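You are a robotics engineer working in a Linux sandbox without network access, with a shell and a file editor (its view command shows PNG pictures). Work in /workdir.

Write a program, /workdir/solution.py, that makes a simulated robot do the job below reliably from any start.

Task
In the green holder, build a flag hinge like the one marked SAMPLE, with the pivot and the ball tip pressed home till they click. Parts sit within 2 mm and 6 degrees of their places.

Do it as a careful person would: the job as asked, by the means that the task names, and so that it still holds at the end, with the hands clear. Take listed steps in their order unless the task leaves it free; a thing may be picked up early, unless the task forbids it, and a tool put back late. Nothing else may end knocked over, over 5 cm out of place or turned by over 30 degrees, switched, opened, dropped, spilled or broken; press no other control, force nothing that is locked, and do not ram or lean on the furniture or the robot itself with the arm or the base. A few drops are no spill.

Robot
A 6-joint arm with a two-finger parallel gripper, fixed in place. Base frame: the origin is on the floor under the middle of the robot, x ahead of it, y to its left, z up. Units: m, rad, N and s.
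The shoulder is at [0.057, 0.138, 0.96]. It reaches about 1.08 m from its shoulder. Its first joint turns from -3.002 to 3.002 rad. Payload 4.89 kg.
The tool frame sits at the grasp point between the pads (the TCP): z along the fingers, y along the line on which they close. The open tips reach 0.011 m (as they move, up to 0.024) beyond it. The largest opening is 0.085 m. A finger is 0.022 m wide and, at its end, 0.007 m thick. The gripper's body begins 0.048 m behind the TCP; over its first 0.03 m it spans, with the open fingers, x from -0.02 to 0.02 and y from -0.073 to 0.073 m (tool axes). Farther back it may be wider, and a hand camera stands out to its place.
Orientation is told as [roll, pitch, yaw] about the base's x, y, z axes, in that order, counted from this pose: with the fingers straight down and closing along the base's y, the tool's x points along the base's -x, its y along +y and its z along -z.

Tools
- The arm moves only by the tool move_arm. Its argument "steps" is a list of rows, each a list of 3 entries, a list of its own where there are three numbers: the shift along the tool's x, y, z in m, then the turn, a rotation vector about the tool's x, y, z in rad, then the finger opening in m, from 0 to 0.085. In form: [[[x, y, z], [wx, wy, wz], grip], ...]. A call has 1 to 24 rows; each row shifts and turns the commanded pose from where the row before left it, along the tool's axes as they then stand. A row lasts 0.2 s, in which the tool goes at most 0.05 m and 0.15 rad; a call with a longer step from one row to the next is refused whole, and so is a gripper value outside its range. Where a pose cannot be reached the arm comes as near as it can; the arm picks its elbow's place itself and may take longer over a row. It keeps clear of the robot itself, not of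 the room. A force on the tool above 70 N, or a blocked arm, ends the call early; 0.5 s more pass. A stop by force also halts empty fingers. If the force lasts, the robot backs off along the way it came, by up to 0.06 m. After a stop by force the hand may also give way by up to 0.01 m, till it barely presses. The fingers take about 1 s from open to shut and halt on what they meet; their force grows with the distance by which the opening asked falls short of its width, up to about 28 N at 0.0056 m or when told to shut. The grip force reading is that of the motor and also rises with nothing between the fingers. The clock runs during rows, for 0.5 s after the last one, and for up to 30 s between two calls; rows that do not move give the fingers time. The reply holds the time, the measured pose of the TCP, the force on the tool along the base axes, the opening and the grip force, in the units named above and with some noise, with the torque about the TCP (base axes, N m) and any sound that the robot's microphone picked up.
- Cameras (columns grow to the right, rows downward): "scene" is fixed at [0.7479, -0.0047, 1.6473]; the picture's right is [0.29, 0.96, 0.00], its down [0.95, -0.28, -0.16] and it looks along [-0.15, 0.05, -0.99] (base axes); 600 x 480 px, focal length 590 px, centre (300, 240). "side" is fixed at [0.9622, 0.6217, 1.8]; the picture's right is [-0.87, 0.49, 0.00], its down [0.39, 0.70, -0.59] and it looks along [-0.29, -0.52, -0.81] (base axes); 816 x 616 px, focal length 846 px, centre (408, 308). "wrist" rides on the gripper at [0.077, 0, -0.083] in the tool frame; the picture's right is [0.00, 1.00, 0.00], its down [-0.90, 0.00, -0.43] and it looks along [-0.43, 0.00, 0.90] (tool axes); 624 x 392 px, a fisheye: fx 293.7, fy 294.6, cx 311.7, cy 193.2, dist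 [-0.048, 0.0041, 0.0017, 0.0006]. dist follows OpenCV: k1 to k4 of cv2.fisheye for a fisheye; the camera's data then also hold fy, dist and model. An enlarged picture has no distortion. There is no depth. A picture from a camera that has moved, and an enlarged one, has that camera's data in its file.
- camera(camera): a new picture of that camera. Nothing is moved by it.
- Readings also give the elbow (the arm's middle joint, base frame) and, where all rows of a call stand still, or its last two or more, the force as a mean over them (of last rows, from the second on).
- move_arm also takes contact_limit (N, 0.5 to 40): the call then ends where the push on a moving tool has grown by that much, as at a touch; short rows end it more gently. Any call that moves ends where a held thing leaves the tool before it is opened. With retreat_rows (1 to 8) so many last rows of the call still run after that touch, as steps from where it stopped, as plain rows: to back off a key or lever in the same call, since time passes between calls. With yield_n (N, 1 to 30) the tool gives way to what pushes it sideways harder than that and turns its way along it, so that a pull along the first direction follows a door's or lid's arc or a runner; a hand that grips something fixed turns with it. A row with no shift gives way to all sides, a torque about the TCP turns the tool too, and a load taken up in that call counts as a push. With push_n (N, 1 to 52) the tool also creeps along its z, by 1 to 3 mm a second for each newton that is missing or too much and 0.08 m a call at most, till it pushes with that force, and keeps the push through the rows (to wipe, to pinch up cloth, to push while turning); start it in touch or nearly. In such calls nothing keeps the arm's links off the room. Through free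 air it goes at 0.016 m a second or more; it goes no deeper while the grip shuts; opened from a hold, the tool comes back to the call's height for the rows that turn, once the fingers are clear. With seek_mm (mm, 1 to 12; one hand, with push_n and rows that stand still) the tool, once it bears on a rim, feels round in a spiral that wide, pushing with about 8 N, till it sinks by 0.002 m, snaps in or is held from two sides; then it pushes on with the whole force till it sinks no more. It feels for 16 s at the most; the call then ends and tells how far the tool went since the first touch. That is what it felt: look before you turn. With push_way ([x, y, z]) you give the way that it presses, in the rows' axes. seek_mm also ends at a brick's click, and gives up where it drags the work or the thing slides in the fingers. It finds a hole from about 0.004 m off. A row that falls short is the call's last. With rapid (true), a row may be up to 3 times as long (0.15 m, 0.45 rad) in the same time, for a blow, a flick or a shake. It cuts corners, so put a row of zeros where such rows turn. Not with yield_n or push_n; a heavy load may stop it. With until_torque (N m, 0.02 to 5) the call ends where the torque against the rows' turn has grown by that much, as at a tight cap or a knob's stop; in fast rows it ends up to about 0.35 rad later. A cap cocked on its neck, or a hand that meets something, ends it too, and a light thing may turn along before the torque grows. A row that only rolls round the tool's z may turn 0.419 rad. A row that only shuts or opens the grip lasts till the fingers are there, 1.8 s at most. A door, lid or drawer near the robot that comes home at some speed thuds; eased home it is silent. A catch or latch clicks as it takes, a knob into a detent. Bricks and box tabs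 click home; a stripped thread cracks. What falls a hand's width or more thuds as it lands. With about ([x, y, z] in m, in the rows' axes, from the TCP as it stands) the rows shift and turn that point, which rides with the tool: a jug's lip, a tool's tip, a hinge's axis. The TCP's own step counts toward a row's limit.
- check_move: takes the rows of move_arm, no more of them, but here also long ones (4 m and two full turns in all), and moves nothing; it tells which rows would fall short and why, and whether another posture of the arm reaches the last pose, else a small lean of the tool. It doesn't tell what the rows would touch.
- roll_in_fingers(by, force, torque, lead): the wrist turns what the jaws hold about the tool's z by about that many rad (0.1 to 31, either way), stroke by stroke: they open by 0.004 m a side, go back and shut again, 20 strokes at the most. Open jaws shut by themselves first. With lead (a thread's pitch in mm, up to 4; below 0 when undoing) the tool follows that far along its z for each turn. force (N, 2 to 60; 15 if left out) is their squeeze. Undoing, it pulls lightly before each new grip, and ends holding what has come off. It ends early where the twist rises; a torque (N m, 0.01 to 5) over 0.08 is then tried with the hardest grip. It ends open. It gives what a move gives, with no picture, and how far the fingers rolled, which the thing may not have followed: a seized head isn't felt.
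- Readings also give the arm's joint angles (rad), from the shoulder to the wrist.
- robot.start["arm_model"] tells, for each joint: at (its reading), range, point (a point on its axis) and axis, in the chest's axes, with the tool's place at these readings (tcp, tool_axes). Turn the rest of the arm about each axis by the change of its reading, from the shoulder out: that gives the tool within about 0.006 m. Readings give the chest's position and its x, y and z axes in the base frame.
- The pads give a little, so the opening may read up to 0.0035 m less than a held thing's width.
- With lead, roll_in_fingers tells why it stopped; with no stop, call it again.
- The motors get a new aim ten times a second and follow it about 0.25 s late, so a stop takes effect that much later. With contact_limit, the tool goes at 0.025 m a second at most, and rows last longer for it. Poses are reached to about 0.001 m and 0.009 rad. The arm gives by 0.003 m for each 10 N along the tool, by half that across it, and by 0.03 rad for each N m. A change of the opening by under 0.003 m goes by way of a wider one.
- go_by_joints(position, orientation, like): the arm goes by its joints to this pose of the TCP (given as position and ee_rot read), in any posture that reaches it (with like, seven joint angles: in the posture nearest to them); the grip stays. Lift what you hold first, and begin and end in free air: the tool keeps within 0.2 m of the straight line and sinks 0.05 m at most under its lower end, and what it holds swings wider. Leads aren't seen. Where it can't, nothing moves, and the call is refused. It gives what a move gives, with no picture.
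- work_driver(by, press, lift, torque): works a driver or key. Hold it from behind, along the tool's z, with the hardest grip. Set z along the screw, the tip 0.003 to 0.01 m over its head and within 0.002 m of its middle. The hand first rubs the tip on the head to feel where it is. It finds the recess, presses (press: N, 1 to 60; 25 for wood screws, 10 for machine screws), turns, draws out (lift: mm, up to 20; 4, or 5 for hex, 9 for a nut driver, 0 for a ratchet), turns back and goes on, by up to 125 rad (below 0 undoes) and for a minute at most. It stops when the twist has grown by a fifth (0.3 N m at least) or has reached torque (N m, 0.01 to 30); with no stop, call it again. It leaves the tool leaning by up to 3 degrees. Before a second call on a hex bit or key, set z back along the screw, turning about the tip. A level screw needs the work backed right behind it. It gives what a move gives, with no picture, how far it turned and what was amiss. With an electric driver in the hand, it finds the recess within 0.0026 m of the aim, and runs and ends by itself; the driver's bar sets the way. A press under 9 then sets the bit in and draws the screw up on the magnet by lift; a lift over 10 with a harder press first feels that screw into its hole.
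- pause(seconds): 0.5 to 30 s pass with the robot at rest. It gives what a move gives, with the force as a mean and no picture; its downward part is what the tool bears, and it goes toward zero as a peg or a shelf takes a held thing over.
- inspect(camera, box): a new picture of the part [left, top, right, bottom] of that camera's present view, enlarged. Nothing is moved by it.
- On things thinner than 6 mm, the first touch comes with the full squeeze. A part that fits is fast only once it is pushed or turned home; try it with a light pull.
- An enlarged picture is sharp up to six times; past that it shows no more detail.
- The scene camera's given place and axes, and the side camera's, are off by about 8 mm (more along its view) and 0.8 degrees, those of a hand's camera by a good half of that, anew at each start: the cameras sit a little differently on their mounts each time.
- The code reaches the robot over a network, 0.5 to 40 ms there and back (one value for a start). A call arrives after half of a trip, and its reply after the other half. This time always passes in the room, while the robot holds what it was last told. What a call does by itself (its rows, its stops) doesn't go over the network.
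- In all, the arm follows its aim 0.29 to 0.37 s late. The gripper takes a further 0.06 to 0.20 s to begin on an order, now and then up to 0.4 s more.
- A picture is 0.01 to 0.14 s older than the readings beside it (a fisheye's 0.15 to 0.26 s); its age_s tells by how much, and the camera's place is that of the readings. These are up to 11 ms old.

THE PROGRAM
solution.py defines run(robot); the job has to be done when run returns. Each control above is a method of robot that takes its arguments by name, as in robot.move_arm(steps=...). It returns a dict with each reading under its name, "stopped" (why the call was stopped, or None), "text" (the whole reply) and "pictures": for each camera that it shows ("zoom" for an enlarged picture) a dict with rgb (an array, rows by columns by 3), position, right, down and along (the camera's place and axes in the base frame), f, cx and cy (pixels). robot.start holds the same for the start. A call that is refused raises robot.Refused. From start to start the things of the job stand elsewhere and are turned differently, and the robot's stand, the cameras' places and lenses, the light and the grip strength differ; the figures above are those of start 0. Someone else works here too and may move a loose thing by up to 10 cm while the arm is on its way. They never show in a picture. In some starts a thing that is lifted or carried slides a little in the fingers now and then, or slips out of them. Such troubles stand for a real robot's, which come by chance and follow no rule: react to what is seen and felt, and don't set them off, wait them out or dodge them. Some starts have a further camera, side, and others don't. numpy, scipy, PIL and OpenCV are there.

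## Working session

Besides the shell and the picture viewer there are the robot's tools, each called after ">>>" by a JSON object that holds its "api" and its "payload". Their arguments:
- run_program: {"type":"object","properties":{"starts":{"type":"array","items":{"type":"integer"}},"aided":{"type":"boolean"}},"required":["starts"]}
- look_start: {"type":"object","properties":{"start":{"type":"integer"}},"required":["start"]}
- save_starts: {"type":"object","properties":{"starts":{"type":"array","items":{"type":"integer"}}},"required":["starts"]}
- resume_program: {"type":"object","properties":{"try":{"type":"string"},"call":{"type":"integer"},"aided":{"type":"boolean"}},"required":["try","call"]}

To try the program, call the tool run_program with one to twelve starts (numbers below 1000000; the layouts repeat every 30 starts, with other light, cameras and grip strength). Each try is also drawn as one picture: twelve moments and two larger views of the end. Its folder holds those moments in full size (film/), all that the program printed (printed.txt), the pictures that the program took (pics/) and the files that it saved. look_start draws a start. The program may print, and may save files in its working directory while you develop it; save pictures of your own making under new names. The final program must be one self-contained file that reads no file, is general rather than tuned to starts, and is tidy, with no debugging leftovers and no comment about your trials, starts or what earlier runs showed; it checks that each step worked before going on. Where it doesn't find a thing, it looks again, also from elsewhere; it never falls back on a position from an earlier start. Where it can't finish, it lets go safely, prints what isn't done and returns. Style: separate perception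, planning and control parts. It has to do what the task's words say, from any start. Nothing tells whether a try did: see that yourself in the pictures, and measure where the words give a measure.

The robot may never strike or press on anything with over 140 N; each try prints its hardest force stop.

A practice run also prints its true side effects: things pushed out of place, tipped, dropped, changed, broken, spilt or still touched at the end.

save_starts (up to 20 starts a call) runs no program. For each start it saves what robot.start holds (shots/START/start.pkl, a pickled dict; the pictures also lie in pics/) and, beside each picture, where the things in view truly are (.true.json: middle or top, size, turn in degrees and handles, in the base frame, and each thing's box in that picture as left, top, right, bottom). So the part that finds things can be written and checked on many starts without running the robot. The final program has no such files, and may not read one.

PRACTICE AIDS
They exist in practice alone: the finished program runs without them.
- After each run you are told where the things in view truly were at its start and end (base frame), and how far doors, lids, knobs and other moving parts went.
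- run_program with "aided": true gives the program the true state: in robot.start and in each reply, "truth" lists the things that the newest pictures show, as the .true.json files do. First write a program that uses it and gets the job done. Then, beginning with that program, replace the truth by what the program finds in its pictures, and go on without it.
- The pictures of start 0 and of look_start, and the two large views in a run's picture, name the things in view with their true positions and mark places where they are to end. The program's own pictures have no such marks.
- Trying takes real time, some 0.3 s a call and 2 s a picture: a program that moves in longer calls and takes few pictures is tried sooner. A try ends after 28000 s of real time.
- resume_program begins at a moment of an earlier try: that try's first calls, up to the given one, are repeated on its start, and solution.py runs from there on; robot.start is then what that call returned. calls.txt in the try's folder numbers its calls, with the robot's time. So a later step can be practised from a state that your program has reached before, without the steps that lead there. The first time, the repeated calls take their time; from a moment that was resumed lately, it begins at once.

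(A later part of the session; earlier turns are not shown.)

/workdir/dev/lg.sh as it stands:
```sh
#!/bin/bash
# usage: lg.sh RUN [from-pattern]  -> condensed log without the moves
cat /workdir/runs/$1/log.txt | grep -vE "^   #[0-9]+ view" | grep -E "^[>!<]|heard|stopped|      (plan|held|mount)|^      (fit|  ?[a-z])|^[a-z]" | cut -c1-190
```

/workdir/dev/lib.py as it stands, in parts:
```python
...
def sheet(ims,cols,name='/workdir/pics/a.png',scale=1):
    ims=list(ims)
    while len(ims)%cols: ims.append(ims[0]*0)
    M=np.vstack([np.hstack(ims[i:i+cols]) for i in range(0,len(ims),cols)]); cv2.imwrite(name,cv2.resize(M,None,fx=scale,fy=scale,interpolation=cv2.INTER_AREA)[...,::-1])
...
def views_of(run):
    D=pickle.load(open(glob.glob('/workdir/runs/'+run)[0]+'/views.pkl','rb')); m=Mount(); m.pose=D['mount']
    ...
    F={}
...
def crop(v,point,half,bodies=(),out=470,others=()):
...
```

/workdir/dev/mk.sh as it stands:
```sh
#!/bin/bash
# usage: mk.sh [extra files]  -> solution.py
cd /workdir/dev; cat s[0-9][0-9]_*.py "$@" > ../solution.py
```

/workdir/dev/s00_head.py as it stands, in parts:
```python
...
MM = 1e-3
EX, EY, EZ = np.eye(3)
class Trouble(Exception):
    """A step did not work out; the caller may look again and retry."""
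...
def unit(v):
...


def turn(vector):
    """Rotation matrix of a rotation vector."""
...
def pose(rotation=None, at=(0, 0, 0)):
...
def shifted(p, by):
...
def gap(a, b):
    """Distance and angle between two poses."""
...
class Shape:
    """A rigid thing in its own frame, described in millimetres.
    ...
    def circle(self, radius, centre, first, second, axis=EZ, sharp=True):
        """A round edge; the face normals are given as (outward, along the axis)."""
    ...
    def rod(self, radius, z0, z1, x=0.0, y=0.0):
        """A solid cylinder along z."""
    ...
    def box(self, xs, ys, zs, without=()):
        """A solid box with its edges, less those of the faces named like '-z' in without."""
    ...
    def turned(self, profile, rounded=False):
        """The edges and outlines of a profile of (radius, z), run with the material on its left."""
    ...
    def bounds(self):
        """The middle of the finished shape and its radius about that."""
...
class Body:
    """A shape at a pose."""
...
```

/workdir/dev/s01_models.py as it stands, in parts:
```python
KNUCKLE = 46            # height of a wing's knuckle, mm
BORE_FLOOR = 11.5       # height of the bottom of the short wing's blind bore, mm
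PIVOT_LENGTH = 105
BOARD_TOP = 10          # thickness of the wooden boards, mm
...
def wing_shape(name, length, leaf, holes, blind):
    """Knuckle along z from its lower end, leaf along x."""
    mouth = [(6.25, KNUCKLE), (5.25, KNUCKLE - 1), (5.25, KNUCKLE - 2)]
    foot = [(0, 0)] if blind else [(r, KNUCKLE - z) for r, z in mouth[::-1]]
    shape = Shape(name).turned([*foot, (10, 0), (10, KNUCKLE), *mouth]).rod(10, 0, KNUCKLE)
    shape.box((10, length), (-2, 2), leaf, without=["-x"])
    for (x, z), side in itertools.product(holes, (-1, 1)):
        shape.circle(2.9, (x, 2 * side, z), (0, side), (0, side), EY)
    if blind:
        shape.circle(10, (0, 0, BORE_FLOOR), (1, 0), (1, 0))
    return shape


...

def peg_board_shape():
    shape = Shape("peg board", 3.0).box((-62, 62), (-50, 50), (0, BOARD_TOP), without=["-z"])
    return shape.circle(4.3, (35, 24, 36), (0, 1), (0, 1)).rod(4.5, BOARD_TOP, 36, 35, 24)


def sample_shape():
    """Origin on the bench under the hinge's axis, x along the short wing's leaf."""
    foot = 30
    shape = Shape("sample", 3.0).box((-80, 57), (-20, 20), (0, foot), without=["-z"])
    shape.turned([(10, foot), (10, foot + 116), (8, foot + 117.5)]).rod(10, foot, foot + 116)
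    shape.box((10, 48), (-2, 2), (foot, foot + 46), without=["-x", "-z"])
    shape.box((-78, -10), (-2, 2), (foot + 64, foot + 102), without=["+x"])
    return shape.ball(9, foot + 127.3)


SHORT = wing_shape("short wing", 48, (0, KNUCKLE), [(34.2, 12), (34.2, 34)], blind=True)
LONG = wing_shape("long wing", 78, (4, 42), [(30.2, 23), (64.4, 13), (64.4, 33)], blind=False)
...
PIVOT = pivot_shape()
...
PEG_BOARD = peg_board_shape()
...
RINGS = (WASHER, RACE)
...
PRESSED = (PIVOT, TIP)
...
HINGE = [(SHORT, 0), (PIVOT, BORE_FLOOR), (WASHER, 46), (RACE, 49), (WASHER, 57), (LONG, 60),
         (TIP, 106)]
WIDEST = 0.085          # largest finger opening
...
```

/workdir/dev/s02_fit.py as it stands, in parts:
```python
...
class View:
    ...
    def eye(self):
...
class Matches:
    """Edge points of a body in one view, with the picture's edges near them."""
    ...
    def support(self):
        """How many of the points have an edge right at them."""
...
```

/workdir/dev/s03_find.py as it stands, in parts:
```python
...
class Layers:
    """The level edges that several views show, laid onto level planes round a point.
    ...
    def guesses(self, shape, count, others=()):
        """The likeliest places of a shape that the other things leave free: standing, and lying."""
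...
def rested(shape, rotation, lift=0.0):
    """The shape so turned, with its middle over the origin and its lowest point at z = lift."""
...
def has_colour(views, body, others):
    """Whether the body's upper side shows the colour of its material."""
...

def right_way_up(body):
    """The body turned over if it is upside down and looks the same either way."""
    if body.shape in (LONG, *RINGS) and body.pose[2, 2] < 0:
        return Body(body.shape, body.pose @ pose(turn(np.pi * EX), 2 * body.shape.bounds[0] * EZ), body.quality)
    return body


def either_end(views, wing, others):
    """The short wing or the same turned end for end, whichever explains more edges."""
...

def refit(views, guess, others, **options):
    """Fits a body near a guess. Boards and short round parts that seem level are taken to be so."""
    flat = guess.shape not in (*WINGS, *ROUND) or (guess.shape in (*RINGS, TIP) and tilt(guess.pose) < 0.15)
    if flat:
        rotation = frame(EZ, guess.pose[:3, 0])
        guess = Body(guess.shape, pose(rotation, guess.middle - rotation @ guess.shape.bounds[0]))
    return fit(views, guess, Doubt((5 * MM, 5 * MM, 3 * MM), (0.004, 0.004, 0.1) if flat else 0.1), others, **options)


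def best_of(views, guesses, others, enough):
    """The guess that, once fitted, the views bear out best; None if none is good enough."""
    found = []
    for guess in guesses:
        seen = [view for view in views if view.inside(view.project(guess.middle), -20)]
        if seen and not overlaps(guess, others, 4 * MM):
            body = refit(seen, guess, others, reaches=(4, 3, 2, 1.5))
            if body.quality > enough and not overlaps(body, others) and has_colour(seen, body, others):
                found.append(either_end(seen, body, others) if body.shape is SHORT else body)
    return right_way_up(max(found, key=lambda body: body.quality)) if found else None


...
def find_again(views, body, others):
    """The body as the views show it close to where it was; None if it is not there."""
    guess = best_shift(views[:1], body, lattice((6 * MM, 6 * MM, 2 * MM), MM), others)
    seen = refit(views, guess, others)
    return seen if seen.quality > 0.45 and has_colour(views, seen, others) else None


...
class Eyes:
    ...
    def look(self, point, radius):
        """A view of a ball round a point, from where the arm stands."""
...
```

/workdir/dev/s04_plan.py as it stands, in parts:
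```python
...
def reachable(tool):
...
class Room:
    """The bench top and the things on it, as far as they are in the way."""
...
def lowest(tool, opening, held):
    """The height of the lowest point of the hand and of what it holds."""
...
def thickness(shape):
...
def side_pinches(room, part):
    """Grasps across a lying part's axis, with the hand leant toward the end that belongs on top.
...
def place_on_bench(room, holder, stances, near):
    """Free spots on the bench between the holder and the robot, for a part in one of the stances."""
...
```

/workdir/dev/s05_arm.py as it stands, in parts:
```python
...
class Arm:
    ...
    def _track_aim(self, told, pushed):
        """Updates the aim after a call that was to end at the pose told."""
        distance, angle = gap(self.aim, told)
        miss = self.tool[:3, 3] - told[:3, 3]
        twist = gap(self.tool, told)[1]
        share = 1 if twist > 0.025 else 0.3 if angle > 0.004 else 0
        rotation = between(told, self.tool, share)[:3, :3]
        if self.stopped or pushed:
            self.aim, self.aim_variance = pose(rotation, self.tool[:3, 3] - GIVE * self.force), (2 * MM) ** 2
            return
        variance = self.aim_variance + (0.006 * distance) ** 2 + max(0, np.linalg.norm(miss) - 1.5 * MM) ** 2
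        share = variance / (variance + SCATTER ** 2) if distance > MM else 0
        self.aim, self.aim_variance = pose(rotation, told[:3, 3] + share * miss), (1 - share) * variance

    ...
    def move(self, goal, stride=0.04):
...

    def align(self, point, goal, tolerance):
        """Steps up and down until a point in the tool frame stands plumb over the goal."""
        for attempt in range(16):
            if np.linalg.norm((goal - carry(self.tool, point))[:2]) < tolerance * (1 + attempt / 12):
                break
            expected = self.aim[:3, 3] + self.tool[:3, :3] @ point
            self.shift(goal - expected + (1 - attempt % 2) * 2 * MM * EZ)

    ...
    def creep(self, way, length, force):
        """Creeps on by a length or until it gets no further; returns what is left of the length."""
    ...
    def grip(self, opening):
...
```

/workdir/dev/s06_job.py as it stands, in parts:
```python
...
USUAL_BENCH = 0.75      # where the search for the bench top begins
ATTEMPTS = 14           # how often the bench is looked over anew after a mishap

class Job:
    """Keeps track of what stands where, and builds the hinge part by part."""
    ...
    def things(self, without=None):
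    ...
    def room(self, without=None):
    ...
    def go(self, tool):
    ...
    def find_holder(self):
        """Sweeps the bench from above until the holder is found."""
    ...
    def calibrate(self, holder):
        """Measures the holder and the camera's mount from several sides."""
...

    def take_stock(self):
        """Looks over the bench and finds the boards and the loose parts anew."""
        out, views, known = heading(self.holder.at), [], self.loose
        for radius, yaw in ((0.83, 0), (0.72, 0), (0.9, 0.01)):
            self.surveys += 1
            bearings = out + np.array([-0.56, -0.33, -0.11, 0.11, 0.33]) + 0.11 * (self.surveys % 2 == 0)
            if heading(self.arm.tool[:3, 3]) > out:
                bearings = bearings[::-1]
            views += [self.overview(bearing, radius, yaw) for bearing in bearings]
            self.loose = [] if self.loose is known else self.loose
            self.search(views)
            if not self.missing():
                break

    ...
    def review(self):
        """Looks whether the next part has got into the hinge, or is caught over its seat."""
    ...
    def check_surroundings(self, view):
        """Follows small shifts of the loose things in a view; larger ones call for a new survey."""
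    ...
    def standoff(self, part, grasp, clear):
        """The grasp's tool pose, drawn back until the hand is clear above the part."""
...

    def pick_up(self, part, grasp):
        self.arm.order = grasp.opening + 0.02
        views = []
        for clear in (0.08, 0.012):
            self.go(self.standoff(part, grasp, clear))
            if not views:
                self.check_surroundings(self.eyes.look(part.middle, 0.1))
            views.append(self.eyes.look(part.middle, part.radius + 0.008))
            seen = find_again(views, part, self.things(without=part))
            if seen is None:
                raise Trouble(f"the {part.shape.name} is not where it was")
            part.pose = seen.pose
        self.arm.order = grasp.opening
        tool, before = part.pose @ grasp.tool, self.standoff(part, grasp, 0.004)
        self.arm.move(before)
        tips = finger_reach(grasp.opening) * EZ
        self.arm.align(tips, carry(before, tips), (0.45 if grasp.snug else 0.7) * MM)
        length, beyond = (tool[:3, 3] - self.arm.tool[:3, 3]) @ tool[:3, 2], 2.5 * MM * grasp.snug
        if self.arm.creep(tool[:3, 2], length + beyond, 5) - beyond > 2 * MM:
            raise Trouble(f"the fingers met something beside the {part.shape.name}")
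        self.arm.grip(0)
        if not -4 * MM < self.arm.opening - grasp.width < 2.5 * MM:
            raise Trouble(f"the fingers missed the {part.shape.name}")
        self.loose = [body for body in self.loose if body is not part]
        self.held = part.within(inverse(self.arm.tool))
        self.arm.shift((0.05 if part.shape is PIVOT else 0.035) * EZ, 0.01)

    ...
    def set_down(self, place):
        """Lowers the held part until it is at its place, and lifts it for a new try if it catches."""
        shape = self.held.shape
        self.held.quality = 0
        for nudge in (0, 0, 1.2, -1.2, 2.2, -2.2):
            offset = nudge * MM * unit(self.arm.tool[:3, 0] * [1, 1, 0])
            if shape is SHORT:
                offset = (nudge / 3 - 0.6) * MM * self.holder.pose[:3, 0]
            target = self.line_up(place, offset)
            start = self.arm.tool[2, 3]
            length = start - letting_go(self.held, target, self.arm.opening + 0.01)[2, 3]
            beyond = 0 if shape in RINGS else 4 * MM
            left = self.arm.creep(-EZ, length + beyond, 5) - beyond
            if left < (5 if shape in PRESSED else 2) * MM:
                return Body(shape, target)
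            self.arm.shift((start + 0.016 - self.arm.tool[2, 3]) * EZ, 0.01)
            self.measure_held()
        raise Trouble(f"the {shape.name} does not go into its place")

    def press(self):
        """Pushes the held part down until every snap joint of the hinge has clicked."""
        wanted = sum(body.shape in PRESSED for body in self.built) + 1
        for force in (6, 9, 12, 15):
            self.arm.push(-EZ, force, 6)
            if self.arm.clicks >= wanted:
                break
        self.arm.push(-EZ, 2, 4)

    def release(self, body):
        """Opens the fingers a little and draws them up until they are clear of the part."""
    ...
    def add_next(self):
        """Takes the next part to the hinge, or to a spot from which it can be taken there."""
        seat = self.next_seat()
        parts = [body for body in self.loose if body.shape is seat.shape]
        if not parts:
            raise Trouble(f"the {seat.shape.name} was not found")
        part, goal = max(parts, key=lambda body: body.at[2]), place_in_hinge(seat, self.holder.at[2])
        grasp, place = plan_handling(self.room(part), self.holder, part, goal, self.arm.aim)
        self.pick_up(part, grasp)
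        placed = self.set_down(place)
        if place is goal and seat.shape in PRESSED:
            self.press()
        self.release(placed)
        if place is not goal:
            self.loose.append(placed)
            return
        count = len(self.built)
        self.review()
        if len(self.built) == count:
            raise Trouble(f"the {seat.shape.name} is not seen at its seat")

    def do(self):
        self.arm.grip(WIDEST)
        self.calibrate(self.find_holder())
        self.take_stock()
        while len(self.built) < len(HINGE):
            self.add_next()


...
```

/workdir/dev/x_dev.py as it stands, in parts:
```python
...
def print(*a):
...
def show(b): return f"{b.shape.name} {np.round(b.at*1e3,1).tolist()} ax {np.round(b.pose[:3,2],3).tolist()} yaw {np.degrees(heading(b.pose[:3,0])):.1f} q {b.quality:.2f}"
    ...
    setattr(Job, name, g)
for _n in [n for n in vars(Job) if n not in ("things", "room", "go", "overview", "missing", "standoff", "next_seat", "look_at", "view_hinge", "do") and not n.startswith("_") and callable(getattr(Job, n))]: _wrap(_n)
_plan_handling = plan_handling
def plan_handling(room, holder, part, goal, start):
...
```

```bash
cd /workdir; dev/lg.sh 012_start0 | grep -E "^[<!]|plan|heard" ; grep -v view runs/012_start0/log.txt | sed -n '/> pick_up ball tip/,$p' | cut -c1-170 | head -62
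```

```text
< calibrate 5s
< search 26s
< take_stock 26s
      plan goal cost 0.00 snug False tool z [0.01, -0.0, -1.0] y [0.27, 0.96, -0.0] 0.2s
< add_next 4s
      plan goal cost 0.00 snug False tool z [-0.0, 0.01, -1.0] y [-0.79, 0.61, 0.0] 0.3s
   #76 t161.9 [2] push_n=5 p[860.4, 85.6, 859.2] F[-0.04, -0.16, 2.33] w0.0098 g27.7  {'heard': 'snap'}
< add_next 4s
      plan goal cost 0.00 snug False tool z [0.0, 0.0, -1.0] y [-0.52, 0.85, 0.0] 6.0s
< add_next 10s
      plan goal cost 0.00 snug False tool z [-0.0, 0.0, -1.0] y [-0.8, 0.6, 0.0] 5.2s
< add_next 9s
      plan goal cost 0.00 snug False tool z [0.0, 0.0, -1.0] y [-0.67, 0.74, -0.0] 2.8s
< add_next 6s
      plan goal cost 0.00 snug False tool z [0.06, -0.0, -1.0] y [0.01, 1.0, -0.0] 0.2s
      plan goal cost 0.00 snug False tool z [-0.0, 0.0, -1.0] y [-0.99, 0.13, 0.0] 1.6s
!! the ball tip does not go into its place
> pick_up ball tip [749.0, 157.9, 759.5] ax [0.003, -0.0, 1.0] yaw -97.2 q 0.74
   #202 t395.0 [12]  p[749.8, 157.9, 893.9] F[0.26, -0.06, -0.12] w0.0524 g0.0  
> check_surroundings
      fit [50] parts board [717.7, 172.2, 750.0] ax [-0.004, -0.001, 1.0] yaw -97.9 q 0.97 moved [-0.0, -0.0, 0.0]
      fit [50] ball tip [748.8, 157.9, 759.4] ax [-0.001, 0.001, 1.0] yaw -97.2 q 0.81 moved [-0.3, -0.1, -0.1]
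      fit [51] ball tip [748.9, 157.9, 759.5] ax [-0.002, -0.002, 1.0] yaw -97.2 q 0.93 moved [0.1, 0.0, 0.1]
   #205 t397.2 [5]  p[749.1, 158.1, 825.8] F[0.22, -0.09, -0.21] w0.0524 g0.1  
      fit [51, 52] ball tip [748.8, 157.8, 759.9] ax [-0.002, -0.001, 1.0] yaw -95.1 q 0.94 moved [-0.1, -0.1, 0.4]
   #207 t398.8 [4]  p[747.9, 157.3, 817.4] F[0.29, 0.03, 0.13] w0.0324 g0.1  
   #208 t400.2 [4]  p[749.2, 158.0, 818.6] F[0.11, 0.27, -0.03] w0.0324 g0.0  
   #209 t403.4 [13] push_n=5 p[748.8, 158.1, 792.5] F[-0.06, 0.04, -0.09] w0.0324 g0.0  
   #210 t404.4 [2] push_n=5 p[748.7, 158.2, 787.4] F[0.2, 0.15, -0.1] w0.0324 g0.1  
   #211 t405.5 [2] push_n=2.5 p[748.8, 158.3, 785.6] F[0.26, 0.2, -0.18] w0.0324 g0.0  
   #212 t407.3 [4]  p[748.8, 158.3, 785.5] F[-0.4, 0.1, 0.12] w0.0202 g28.0  
   #213 t409.3 [7]  p[749.4, 158.0, 820.8] F[-0.24, -0.2, -0.36] w0.0202 g28.1  
> set_down
> line_up
   #214 t412.5 [11]  p[862.3, 86.3, 918.3] F[0.41, -0.16, -0.27] w0.0202 g27.8  
> measure_held
      fit [53] ball tip [862.1, 86.2, 892.2] ax [0.008, 0.004, 1.0] yaw -104.8 q 0.86 moved [-0.9, 0.7, -0.5]
      held ball tip [0.1, -0.0, 26.1] ax [-0.006, -0.001, -1.0] yaw 0.0 q 0.86
   #216 t414.4 [4]  p[860.6, 85.4, 904.0] F[-0.25, -0.03, -0.13] w0.0202 g27.8  
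   #217 t415.8 [4]  p[859.4, 84.8, 905.9] F[0.03, -0.05, -0.56] w0.0202 g28.0  
   #218 t418.0 [8] push_n=5 p[859.7, 84.9, 896.9] F[0.16, 0.44, 1.49] w0.0202 g27.6  
   #219 t419.5 [4] push_n=5 p[859.6, 84.9, 896.6] F[0.3, 1.31, 4.11] w0.0202 g27.6  
   #220 t421.3 [6]  p[859.4, 83.6, 918.9] F[-0.31, 0.15, -0.41] w0.0202 g27.3  
> measure_held
      fit [54] ball tip [859.4, 83.5, 892.8] ax [0.002, 0.007, 1.0] yaw -104.8 q 0.85 moved [-0.3, -1.0, 1.0]
      held ball tip [0.1, 0.1, 26.1] ax [-0.007, -0.003, -1.0] yaw 0.0 q 0.85
> line_up
   #222 t423.1 [4]  p[859.8, 85.0, 903.8] F[0.21, 0.26, -0.76] w0.0202 g27.7  
   #223 t425.2 [7] push_n=5 p[859.9, 84.9, 897.3] F[-0.11, -0.09, 1.94] w0.0202 g28.3  
   #224 t426.6 [4] push_n=5 p[860.0, 84.9, 896.4] F[-0.31, -0.11, 3.82] w0.0202 g27.1  
   #225 t428.0 [4] push_n=5 p[860.1, 84.9, 896.1] F[-0.28, 0.1, 4.24] w0.0202 g28.6  
   #226 t429.8 [6]  p[858.9, 85.4, 916.6] F[0.01, -0.28, -0.28] w0.0202 g27.8  
> measure_held
      fit [55] ball tip [858.9, 85.5, 890.5] ax [0.0, -0.001, 1.0] yaw -104.8 q 0.86 moved [0.3, 1.0, -1.0]
      held ball tip [0.1, 0.1, 26.1] ax [-0.007, -0.003, -1.0] yaw 0.0 q 0.86
> line_up
   #228 t431.7 [4]  p[860.6, 82.8, 905.0] F[0.09, 0.02, -0.61] w0.0202 g27.9  
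   #229 t433.1 [4]  p[860.6, 82.7, 905.7] F[-0.13, 0.11, -0.12] w0.0202 g28.0  
   #230 t434.6 [4]  p[860.0, 84.0, 904.6] F[-0.27, -0.04, -0.43] w0.0202 g27.7  
   #231 t436.0 [4]  p[859.7, 83.4, 905.9] F[-0.16, -0.1, -0.52] w0.0202 g27.9  
   #232 t438.2 [8] push_n=5 p[859.4, 84.0, 897.3] F[0.35, 1.66, 1.71] w0.0202 g27.9  
   #233 t439.6 [4] push_n=5 p[859.3, 84.1, 896.3] F[0.25, 3.16, 3.5] w0.0202 g27.8  
   #234 t441.1 [4] push_n=5 p[859.8, 84.2, 895.9] F[-0.32, 2.86, 4.36] w0.0202 g27.9  
   #235 t442.9 [6]  p[859.8, 83.7, 919.5] F[-0.06, -0.02, -0.3] w0.0202 g27.7  
> measure_held
      fit [56] ball tip [859.8, 84.1, 893.4] ax [-0.007, -0.038, 0.999] yaw -104.8 q 0.78 moved [-0.2, -0.7, 2.0]
      held ball tip [-0.1, 0.1, 26.1] ax [0.03, -0.005, -1.0] yaw 0.1 q 0.78
> line_up
   #237 t444.7 [4]  p[860.0, 85.3, 903.9] F[0.28, -0.09, -0.62] w0.0202 g27.8  
   #238 t446.2 [4]  p[859.6, 86.7, 905.8] F[-0.09, -0.23, -0.53] w0.0202 g28.0  
   #239 t447.6 [4]  p[860.4, 86.4, 903.9] F[-0.04, -0.11, -0.65] w0.0202 g28.2  
   #240 t449.6 [7] push_n=5 p[860.8, 86.2, 897.0] F[-0.29, -0.06, 1.67] w0.0202 g28.0  
   #241 t451.0 [4] push_n=5 p[860.3, 86.2, 896.1] F[-0.39, -0.51, 3.87] w0.0202 g28.0  
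   #242 t452.3 [3] push_n=5 p[860.5, 86.1, 896.1] F[-0.11, -0.58, 4.21] w0.0202 g28.2  
   #243 t454.1 [6]  p[860.4, 86.2, 916.1] F[0.05, 0.02, -0.06] w0.0202 g27.8  
> measure_held
      fit [57] ball tip [860.2, 85.7, 889.9] ax [0.002, -0.003, 1.0] yaw -104.9 q 0.80 moved [-0.5, -1.8, 3.0]
      held ball tip [-0.2, 0.1, 26.2] ax [0.03, -0.005, -1.0] yaw 0.1 q 0.80
> line_up
```

```bash
cd /workdir; python - <<'EOF'
p='/workdir/dev/s06_job.py'; s=open(p).read()
s=s.replace("if left < (5 if shape in PRESSED else 2) * MM:","if left < (8 if shape in PRESSED else 2) * MM:")
s=s.replace("for force in (6, 9, 12, 15):","for force in (6, 9, 12, 15, 18, 22):")
open(p,'w').write(s)
p='/workdir/dev/s01_models.py'; s=open(p).read()
s=s.replace("BORE_FLOOR = 11.5       #","BORE_FLOOR = 12         #").replace("shape.circle(10, (0, 0, BORE_FLOOR), (1, 0), (1, 0))","shape.circle(10, (0, 0, BORE_FLOOR - 1), (1, 0), (1, 0))")
open(p,'w').write(s)
EOF
cd dev; ./mk.sh x_dev.py
```

```text
(no output)
```

>>> {"api": "run_program", "payload": {"starts": [0,2]}}

```text
start 0: the program ran to its end; ended at 423 s after 216 calls; force stops 0; side effects: none; picture: runs/013_start0/film.png
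truly, at the start (base frame, m): short hinge wing middle [0.706, -0.068, 0.773], turned 164.0 degrees; brass washer middle [0.702, 0.222, 0.771], turned -98.0 degrees; black ball race middle [0.696, 0.176, 0.774], turned -98.0 degrees; brass washer middle [0.689, 0.131, 0.771], turned -98.0 degrees; long hinge wing middle [0.743, 0.009, 0.772], turned 179.0 degrees; stepped pivot middle [0.749, 0.204, 0.812], turned -98.0 degrees; ball tip middle [0.749, 0.158, 0.775], turned 85.0 degrees; parts board middle [0.718, 0.173, 0.772], turned -98.0 degrees
truly, at the end (base frame, m): short hinge wing middle [0.86, 0.065, 0.781], turned -90.0 degrees; brass washer middle [0.86, 0.084, 0.816], turned -46.0 degrees; black ball race middle [0.86, 0.084, 0.811], turned -103.0 degrees; brass washer middle [0.86, 0.084, 0.805], turned -97.0 degrees; long hinge wing middle [0.86, 0.119, 0.84], turned 90.0 degrees; stepped pivot middle [0.86, 0.085, 0.823], turned -106.0 degrees; ball tip middle [0.86, 0.085, 0.88], turned 80.0 degrees; parts board middle [0.718, 0.173, 0.772], turned -98.0 degrees; parts board middle [0.82, -0.105, 0.768], turned -90.0 degrees; raking hook middle [1.24, 0.229, 0.937], turned -87.0 degrees
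truly, parts that move: press ram slides from 0 (shut) to 86 (open) mm: -0 at the start, -0 to -0 on the way, -0 at the end
< add_next 5s

start 2: the program ran to its end; ended at 109 s after 46 calls; force stops 0; side effects: none; picture: runs/013_start2/film.png
truly, at the start (base frame, m): short hinge wing middle [0.654, -0.136, 0.757], turned 91.0 degrees; brass washer middle [0.752, 0.095, 0.771], turned -126.0 degrees; black ball race middle [0.725, 0.057, 0.774], turned -126.0 degrees; brass washer middle [0.698, 0.02, 0.771], turned -126.0 degrees; long hinge wing middle [0.783, -0.311, 0.772], turned 45.0 degrees; stepped pivot middle [0.785, 0.057, 0.812], turned -126.0 degrees; ball tip middle [0.747, 0.004, 0.775], turned -126.0 degrees; parts board middle [0.742, 0.044, 0.772], turned -126.0 degrees
truly, at the end (base frame, m): short hinge wing middle [0.654, -0.136, 0.757], turned 91.0 degrees; brass washer middle [0.752, 0.095, 0.771], turned -126.0 degrees; black ball race middle [0.725, 0.057, 0.774], turned -126.0 degrees; brass washer middle [0.698, 0.02, 0.771], turned -126.0 degrees; long hinge wing middle [0.783, -0.311, 0.772], turned 45.0 degrees; stepped pivot middle [0.785, 0.057, 0.812], turned -126.0 degrees; ball tip middle [0.747, 0.004, 0.775], turned -126.0 degrees; parts board middle [0.736, -0.166, 0.768], turned -114.0 degrees; parts board middle [0.742, 0.044, 0.772], turned -126.0 degrees
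truly, parts that move: press ram slides from 0 (shut) to 86 (open) mm: -0 at the start, -0 to -0 on the way, -0 at the end
the fingers met something beside the short wing
```

```bash
cd /workdir; grep -v view runs/013_start0/log.txt | sed -n '/> pick_up ball tip/,$p' | cut -c1-170 | tail -n +18;  dev/lg.sh 013_start2 | head -60
```

```text
> measure_held
      fit [52] ball tip [858.1, 88.2, 891.9] ax [-0.002, 0.01, 1.0] yaw -105.0 q 0.76 moved [-0.1, -0.9, 1.0]
      held ball tip [-0.3, -0.1, 27.0] ax [-0.004, 0.007, -1.0] yaw -30.0 q 0.76
   #196 t388.8 [4]  p[860.1, 84.5, 906.1] F[-0.07, -0.04, -0.54] w0.02 g27.9  
   #197 t390.2 [4]  p[859.9, 83.9, 907.9] F[-0.22, 0.02, -0.65] w0.02 g27.9  
   #198 t391.6 [4]  p[859.8, 83.8, 905.7] F[0.07, -0.01, -0.52] w0.02 g27.6  
   #199 t393.0 [4]  p[861.1, 83.3, 907.4] F[-0.17, 0.09, -0.69] w0.02 g27.7  
   #200 t394.5 [4]  p[860.2, 83.9, 904.9] F[0.04, -0.15, -0.44] w0.02 g28.0  
   #201 t395.9 [4]  p[859.9, 83.6, 906.8] F[-0.2, -0.06, -0.43] w0.02 g27.4  
   #202 t397.3 [4]  p[860.1, 83.6, 904.8] F[0.13, 0.2, -0.53] w0.02 g27.6  
   #203 t398.7 [4]  p[859.9, 83.7, 906.6] F[0.14, 0.1, -0.77] w0.02 g28.0  
   #204 t401.0 [8] push_n=5 p[860.6, 84.3, 898.1] F[-0.23, 0.53, 1.41] w0.02 g28.0  
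   #205 t402.4 [4] push_n=5 p[860.4, 84.2, 897.0] F[-0.53, 0.33, 3.5] w0.02 g27.6  
   #206 t403.8 [4] push_n=5 p[860.4, 84.2, 897.0] F[-0.75, 0.19, 4.12] w0.02 g27.9  
> press
   #207 t405.6 [6] push_n=6 p[860.5, 84.2, 896.6] F[-0.74, 0.45, 5.29] w0.02 g28.0  
   #208 t407.5 [6] push_n=9 p[861.0, 84.4, 895.3] F[-0.53, 0.57, 7.43] w0.02 g27.9  
   #209 t409.3 [6] push_n=12 p[860.8, 84.2, 891.1] F[-0.62, 0.46, 8.47] w0.02 g27.4  {'heard': 'snap'}
   #210 t410.7 [4] push_n=2 p[860.4, 84.5, 891.1] F[-0.14, 0.15, 3.35] w0.02 g28.3  
> release ball tip [859.9, 84.7, 862.9] ax [-0.001, 0.001, 1.0] yaw -104.9 q 0.00
   #211 t412.5 [4]  p[860.3, 84.4, 890.0] F[-0.03, 0.01, 0.36] w0.03 g0.2  
   #212 t414.2 [5]  p[860.2, 83.7, 929.3] F[-0.01, 0.06, 0.18] w0.03 g0.0  
   #213 t418.3 [17]  p[835.7, 105.4, 1016.2] F[-0.13, -0.03, 0.25] w0.03 g0.0  
   #215 t422.7 [18]  p[836.2, 63.5, 1017.0] F[-0.09, 0.24, -0.03] w0.03 g0.0  
      fit [53, 54] ball tip [859.9, 84.4, 864.9] ax [0.007, 0.005, 1.0] yaw -88.1 q 0.79 moved [-0.0, -0.4, -0.0]
< add_next 5s
> find_holder
> calibrate holder [861.6, -8.4, 761.0] ax [0.0, -0.002, 1.0] yaw -89.5 q 0.70
      fit [2] holder [861.1, -9.7, 760.4] ax [0.006, 0.002, 1.0] yaw -89.5 q 0.71 moved [-1.3, 0.1, 2.2]
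      fit [3] holder [861.7, -9.3, 760.5] ax [0.002, -0.003, 1.0] yaw -89.6 q 0.71 moved [-0.6, -0.8, 2.0]
      fit [4] holder [854.8, -11.6, 759.8] ax [0.004, 0.004, 1.0] yaw -89.6 q 0.72 moved [-0.7, -0.7, 2.3]
      fit [5] holder [854.3, -19.0, 760.1] ax [0.004, 0.006, 1.0] yaw -89.6 q 0.84 moved [-0.9, -0.6, -2.9]
      fit [6] holder [866.5, -15.4, 760.5] ax [-0.005, -0.004, 1.0] yaw -89.4 q 0.71 moved [0.4, -0.4, 0.2]
      fit [7] holder [862.0, -21.7, 759.6] ax [-0.003, 0.002, 1.0] yaw -89.6 q 0.81 moved [-0.5, -0.1, -1.5]
      mount [-4.39 -3.7   1.27] [-0.18 -0.36  0.22] holder [860.0, -15.6, 757.8] ax [0.001, 0.002, 1.0] yaw -89.9 q 0.69
< calibrate 4s
> take_stock
> search
       holder [860.0, -15.6, 757.8] ax [0.001, 0.002, 1.0] yaw -89.9 q 0.69
       sample [984.8, -139.5, 748.1] ax [-0.008, -0.005, 1.0] yaw -90.2 q 0.61
       parts board [742.5, 43.8, 750.0] ax [-0.001, -0.001, 1.0] yaw -125.8 q 0.85
       peg board [735.7, -166.3, 750.0] ax [0.0, -0.004, 1.0] yaw 65.9 q 0.90
       long wing [757.8, -335.9, 751.8] ax [0.038, 0.044, 0.998] yaw 45.1 q 0.82
       short wing [677.0, -154.7, 762.4] ax [-1.0, -0.014, -0.008] yaw 90.7 q 0.87
       pivot [784.7, 57.1, 760.3] ax [-0.001, -0.005, 1.0] yaw -125.7 q 0.68
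       ball race [724.4, 56.9, 770.7] ax [0.0, -0.001, 1.0] yaw -123.9 q 0.88
       washer [751.5, 94.1, 770.7] ax [-0.0, -0.0, 1.0] yaw -113.0 q 0.91
       washer [697.7, 19.5, 770.3] ax [0.0, -0.0, 1.0] yaw -112.8 q 0.90
       ball tip [746.6, 3.7, 760.6] ax [-0.001, -0.001, 1.0] yaw -128.6 q 0.71
< search 25s
< take_stock 26s
> add_next
      plan bench cost 1.78 snug True tool z [0.44, 0.36, -0.83] y [-0.02, 0.92, 0.39] 4.6s
> pick_up short wing [677.0, -154.7, 762.4] ax [-1.0, -0.014, -0.008] yaw 90.7 q 0.87
> check_surroundings
      fit [13] peg board [735.4, -166.1, 750.0] ax [0.001, -0.001, 1.0] yaw 66.0 q 0.88 moved [-0.3, 0.3, 0.0]
      fit [13] short wing [677.5, -154.1, 759.1] ax [-1.0, -0.016, -0.002] yaw 90.9 q 0.81 moved [1.5, 0.7, -2.4]
      fit [13] ball tip [747.3, 5.1, 759.6] ax [0.0, -0.0, 1.0] yaw -129.1 q 0.78 moved [1.7, 1.4, -0.9]
      fit [14] short wing [677.6, -154.1, 758.8] ax [-1.0, -0.013, -0.002] yaw 90.8 q 0.88 moved [0.1, 0.0, -0.2]
      fit [14, 15] short wing [677.4, -154.2, 759.2] ax [-1.0, -0.013, -0.002] yaw 90.7 q 0.86 moved [-0.2, -0.1, 0.4]
!! the fingers met something beside the short wing
the fingers met something beside the short wing
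```

```bash
cd /workdir; sed -n '/> pick_up/,$p' runs/013_start2/log.txt | grep -v fit | cut -c1-150; ls runs/013_start2/film runs/013_start2/pics | head -40; python dev/v.py 013_start2 13 14 15
```

```text
> pick_up short wing [677.0, -154.7, 762.4] ax [-1.0, -0.014, -0.008] yaw 90.7 q 0.87
   #29 t84.9 [18]  p[578.2, -208.1, 884.6] F[0.09, -0.25, -0.52] w0.0452 g0.0  
   #30 view 13
> check_surroundings
   #31 view 14
   #32 t88.3 [6]  p[616.5, -179.0, 811.2] F[0.46, -0.07, -0.13] w0.0452 g0.1  
   #33 view 15
   #34 t90.1 [4]  p[623.2, -175.6, 805.0] F[0.31, 0.09, -0.51] w0.0251 g0.0  
   #35 t91.6 [4]  p[623.2, -175.7, 806.7] F[0.19, 0.0, -0.08] w0.0251 g0.1  
   #36 t93.0 [4]  p[623.7, -176.6, 804.6] F[-0.15, 0.09, 0.1] w0.0251 g0.1  
   #37 t94.5 [4]  p[623.0, -175.7, 806.6] F[-0.09, -0.15, 0.05] w0.0251 g0.0  
   #38 t95.9 [4]  p[623.1, -175.6, 804.8] F[0.19, -0.01, 0.17] w0.0251 g0.0  
   #39 t97.4 [4]  p[623.9, -175.1, 807.0] F[0.16, 0.04, 0.56] w0.0251 g0.0  
   #40 t98.8 [4]  p[623.0, -175.7, 804.6] F[-0.05, -0.21, -0.27] w0.0251 g0.0  
   #41 t100.3 [4]  p[622.9, -175.6, 806.3] F[-0.03, -0.19, 0.13] w0.0251 g0.0  
   #42 t101.7 [4]  p[622.9, -175.7, 804.8] F[-0.19, -0.11, -0.26] w0.0251 g0.0  
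   #43 t105.2 [14] push_n=5 p[632.6, -167.2, 785.9] F[0.17, -0.12, 0.01] w0.0251 g0.1  
   #44 t106.4 [3] push_n=5 p[634.6, -165.0, 781.6] F[0.08, -0.18, 0.07] w0.0251 g0.2  
   #45 t107.7 [3] push_n=2.5 p[635.6, -164.5, 781.2] F[-0.2, -0.07, 1.22] w0.0251 g0.0  
   #46 t108.7 [2] push_n=2.5 p[635.6, -164.5, 781.2] F[-0.15, 0.51, 2.34] w0.0251 g0.1  
!! the fingers met something beside the short wing
the fingers met something beside the short wing
runs/013_start2/film:
00_0s.png
01_8s.png
02_15s.png
03_29s.png
04_35s.png
05_41s.png
06_48s.png
07_85s.png
08_90s.png
09_102s.png
10_108s.png
11_109s.png

runs/013_start2/pics:
000_scene.json
000_scene.png
000_side.json
000_side.png
000_wrist.json
000_wrist.png
003_zoom.json
003_zoom.png
006_zoom.json
006_zoom.png
008_zoom.json
008_zoom.png
011_zoom.json
011_zoom.png
013_zoom.json
013_zoom.png
016_zoom.json
016_zoom.png
020_zoom.json
020_zoom.png
023_zoom.json
023_zoom.png
026_zoom.json
026_zoom.png
028_zoom.json
```

View /workdir/pics/a.png

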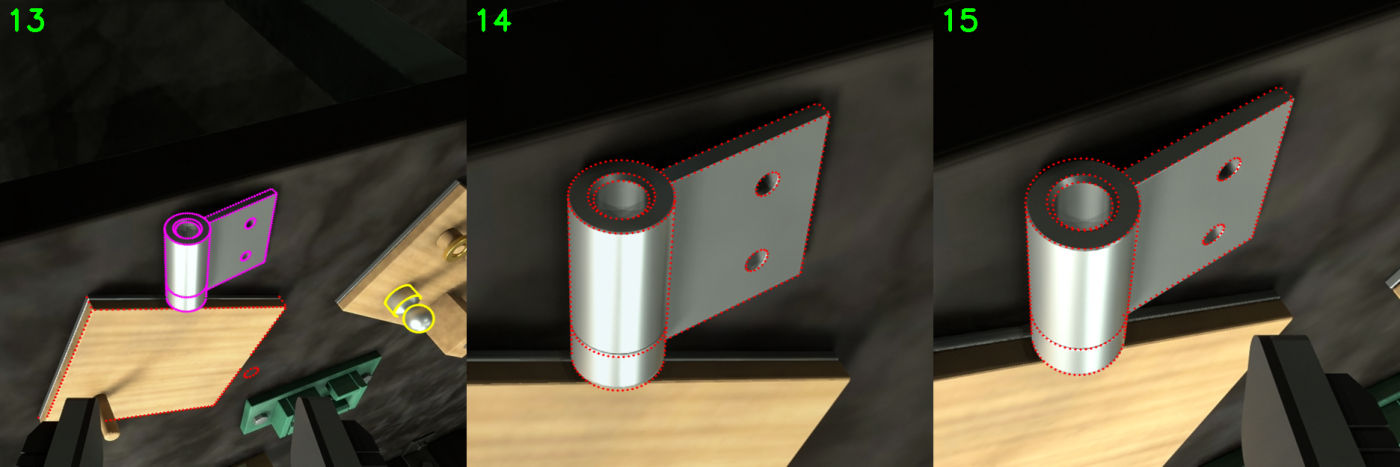

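View /workdir/runs/013_start2/film.png

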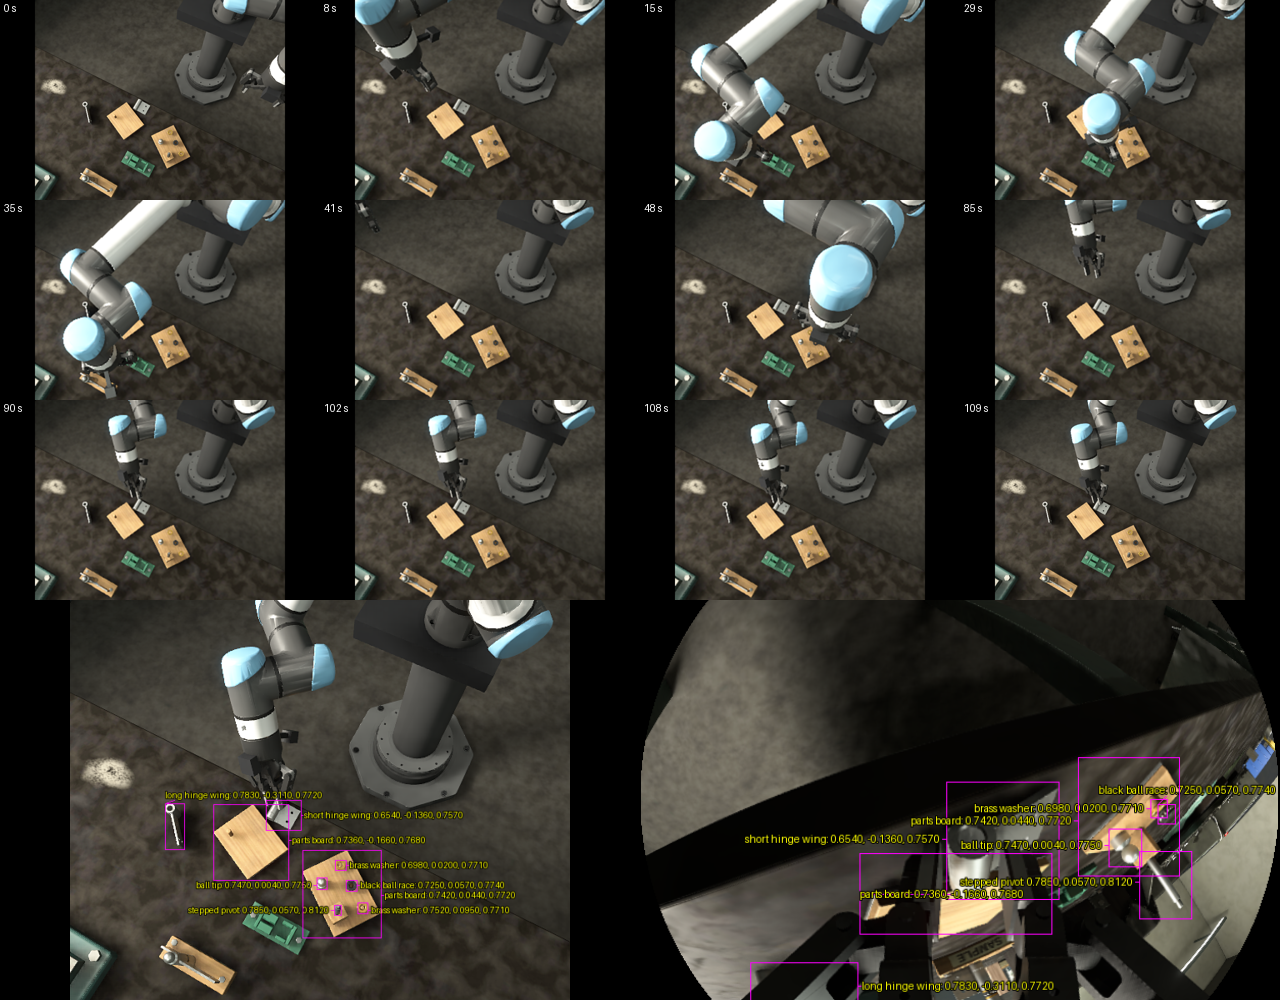

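```bash
cd /workdir; python - <<'EOF'
p='/workdir/dev/s01_models.py'; s=open(p).read()
a=s.index("def peg_board_shape():"); b=s.index("def sample_shape")
s=s[:a]+'''def peg_board_shape():
    """Origin on the bench under the board's one peg."""
    shape = Shape("peg board", 3.0).box((-97, 27), (-74, 26), (0, BOARD_TOP), without=["-z"])
    return shape.turned([(4.5, BOARD_TOP), (4.5, 36), (0, 36)]).rod(4.5, BOARD_TOP, 36)


'''+s[b:]
open(p,'w').write(s)

p='/workdir/dev/s03_find.py'; s=open(p).read()
a=s.index("def right_way_up("); b=s.index("def refit(")
s=s[:a]+'''def half_turned(body, axis):
    """The body turned half round about one of its own axes through its middle."""
    rotation, middle = turn(np.pi * axis), body.shape.bounds[0]
    return Body(body.shape, body.pose @ pose(rotation, middle - rotation @ middle), body.quality)


def right_way_round(views, body, others):
    """Settles which end is which, for the shapes whose ends look alike or nearly so."""
    def evidence(option):
        matches = [Matches(view, option, 0.5 * MM, others) for view in views]
        return sum(m.support() - 0.35 * len(m.points) for m in matches)

    if body.shape in (SHORT, PIVOT, PEG_BOARD):
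        return max((body, half_turned(body, EZ if body.shape is PEG_BOARD else EX)), key=evidence)
    if body.shape in (LONG, *RINGS) and body.pose[2, 2] < 0:
        return half_turned(body, EX)
    return body


'''+s[b:]
s=s.replace('''                found.append(either_end(seen, body, others) if body.shape is SHORT else body)
    return right_way_up(max(found, key=lambda body: body.quality)) if found else None''','''                found.append(right_way_round(seen, body, others))
    return max(found, key=lambda body: body.quality, default=None)''')
s=s.replace('''    return seen if seen.quality > 0.45 and has_colour(views, seen, others) else None
''','''    if seen.quality < 0.45 or not has_colour(views, seen, others):
        return None
    return right_way_round(views, seen, others) if body.shape in (SHORT, PIVOT) else seen
''')
open(p,'w').write(s)

p='/workdir/dev/s05_arm.py'; s=open(p).read()
s=s.replace("variance = self.aim_variance + (0.006 * distance) ** 2 +","variance = self.aim_variance + (0.2 * MM + 0.006 * distance) ** 2 +")
open(p,'w').write(s)

p='/workdir/dev/s06_job.py'; s=open(p).read()
a=s.index("    def pick_up("); b=s.index("        self.arm.order = grasp.opening\n")
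s=s[:a]+'''    def locate(self, part, views):
        """Adds a close view of a part to the views, and measures the part in them."""
        views.append(self.eyes.look(part.middle, part.radius + 0.008))
        seen = find_again(views, part, self.things(without=part))
        if seen is None:
            raise Trouble(f"the {part.shape.name} is not where it was")
        part.pose = seen.pose

    def approach(self, part, goal):
        """Comes up to a part, measures it on the way, and returns a grasp and a place for it."""
        grasp, place = plan_handling(self.room(part), self.holder, part, goal, self.arm.aim)
        planned_for, views = part.pose, []
        self.arm.order = grasp.opening + 0.02
        self.go(self.standoff(part, grasp, 0.08))
        self.check_surroundings(self.eyes.look(part.middle, 0.1))
        self.locate(part, views)
        distance, angle = gap(part.pose, planned_for)
        if grasp.snug or distance > 4 * MM or angle > 0.15:
            grasp, place = plan_handling(self.room(part), self.holder, part, goal, self.arm.aim)
            self.arm.order = grasp.opening + 0.02
        self.go(self.standoff(part, grasp, 0.012))
        self.locate(part, views)
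        return grasp, place

    def pick_up(self, part, grasp):
'''+s[b:]
s=s.replace('''        grasp, place = plan_handling(self.room(part), self.holder, part, goal, self.arm.aim)
        self.pick_up(part, grasp)''','''        grasp, place = self.approach(part, goal)
        self.pick_up(part, grasp)''')
s=s.replace("for force in (6, 9, 12, 15, 18, 22):","for force in (8, 12, 15, 18):")
a=s.index("    def do(self):")
s=s[:a]+'''    # ---- mishaps ----

    def clear_hand(self):
        """Sets down what the hand still holds, opens it, and draws it up out of the way."""
        if self.held and self.arm.holds(self.held):
            try:
                self.arm.rise(self.height + 0.14 - lowest(self.arm.tool, self.arm.opening, self.held))
                stance = rested(self.held.shape, np.eye(3))
                spot = place_on_bench(self.room(), self.holder, [stance], self.arm.tool[:3, 3])
                self.release(self.set_down(spot))
            except Trouble:
                self.arm.creep(-EZ, 0.2, 5)
        self.held = None
        self.arm.grip(max(self.arm.opening + 0.01, 0.03))
        self.arm.rise(self.height + 0.14 - lowest(self.arm.tool, self.arm.opening, None))

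    def do(self):
        self.arm.grip(WIDEST)
        self.calibrate(self.find_holder())
        for attempt in range(ATTEMPTS):
            try:
                if attempt:
                    self.clear_hand()
                    caught = self.review() if len(self.built) < len(HINGE) else None
                else:
                    caught = None
                self.take_stock([caught] if caught else [])
                while len(self.built) < len(HINGE):
                    self.add_next()
                return
            except Trouble as trouble:
                print(f"Looking again, as {trouble}.")


def run(robot):
    job = Job(robot)
    try:
        job.do()
    except Trouble as trouble:
        print(trouble)
'''
s=s.replace("def take_stock(self):","def take_stock(self, caught):").replace("self.loose = [] if self.loose is known else self.loose","self.loose = caught if self.loose is known else self.loose")
s=s.replace("ATTEMPTS = 14 ","ATTEMPTS = 4  ")
open(p,'w').write(s)

p='/workdir/dev/s05_arm.py'; s=open(p).read()
s=s.replace('''    def align(self''','''    def rise(self, by):
        """Goes up by a height, and toward the robot as far as the reach calls for."""
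        if by > 0:
            goal = shifted(self.aim, by * EZ)
            for _ in range(15):
                if not reachable(goal):
                    goal = shifted(goal, -0.01 * unit(goal[:3, 3] * [1, 1, 0]))
            self.move(goal, 0.02)

    def holds(self, part):
        return self.order == 0 and self.opening > thickness(part.shape) - 4 * MM

    def align(self''')
open(p,'w').write(s)
p='/workdir/dev/x_dev.py'; s=open(p).read()
s=s.replace('"view_hinge", "do")','"view_hinge", "locate", "do")')
open(p,'w').write(s)
EOF
cd dev; ./mk.sh x_dev.py; cat > t9.py <<'EOF'
exec(open('/workdir/dev/lib.py').read())
V,F=views_of('013_start2')
part=Body(SHORT,F[15,'short wing']); room=Room(.7498,[])
for g in side_pinches(room,part):
    T=part.pose@g.tool
    if T[2,0]<0: print(round(8/g.cost,1), np.round(T[:3,2],2), np.round(T[:3,1],2))
for v in (V[10],V[11],V[12]): pass
views=[V[i] for i in range(8,13)]
Ly=Layers(views,np.array([.8,0,.7498]),np.array([.28,.55]))
b=best_of(views,Ly.guesses(PEG_BOARD,3),[],.4); print(show(b))
sheet([crop(V[13],b.middle,.1,[b]),crop(V[9],b.middle,.1,[b])],2)
EOF
python t9.py
```

```text
2.0 [ 0.24  0.38 -0.89] [-0.01  0.92  0.39]
2.0 [ 0.34  0.37 -0.86] [-0.01  0.92  0.39]
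2.0 [ 0.43  0.36 -0.83] [-0.01  0.92  0.39]
3.0 [ 0.24  0.34 -0.91] [-0.01  0.94  0.34]
3.0 [ 0.34  0.33 -0.88] [-0.01  0.94  0.34]
3.0 [ 0.43  0.31 -0.85] [-0.01  0.94  0.34]
3.0 [ 0.25  0.29 -0.93] [-0.01  0.96  0.3 ]
3.0 [ 0.34  0.28 -0.9 ] [-0.01  0.96  0.3 ]
3.0 [ 0.43  0.27 -0.86] [-0.01  0.96  0.3 ]
2.5 [ 0.25  0.24 -0.94] [-0.01  0.97  0.25]
2.5 [ 0.34  0.24 -0.91] [-0.01  0.97  0.25]
2.5 [ 0.43  0.23 -0.87] [-0.01  0.97  0.25]
2.0 [ 0.25  0.2  -0.95] [-0.01  0.98  0.2 ]
2.0 [ 0.34  0.19 -0.92] [-0.01  0.98  0.2 ]
2.0 [ 0.43  0.18 -0.88] [-0.01  0.98  0.2 ]
peg board [ 743.3  -208.07  749.86] axis [ 0.001 -0.004  1.   ] yaw -114.1 q 0.82
```

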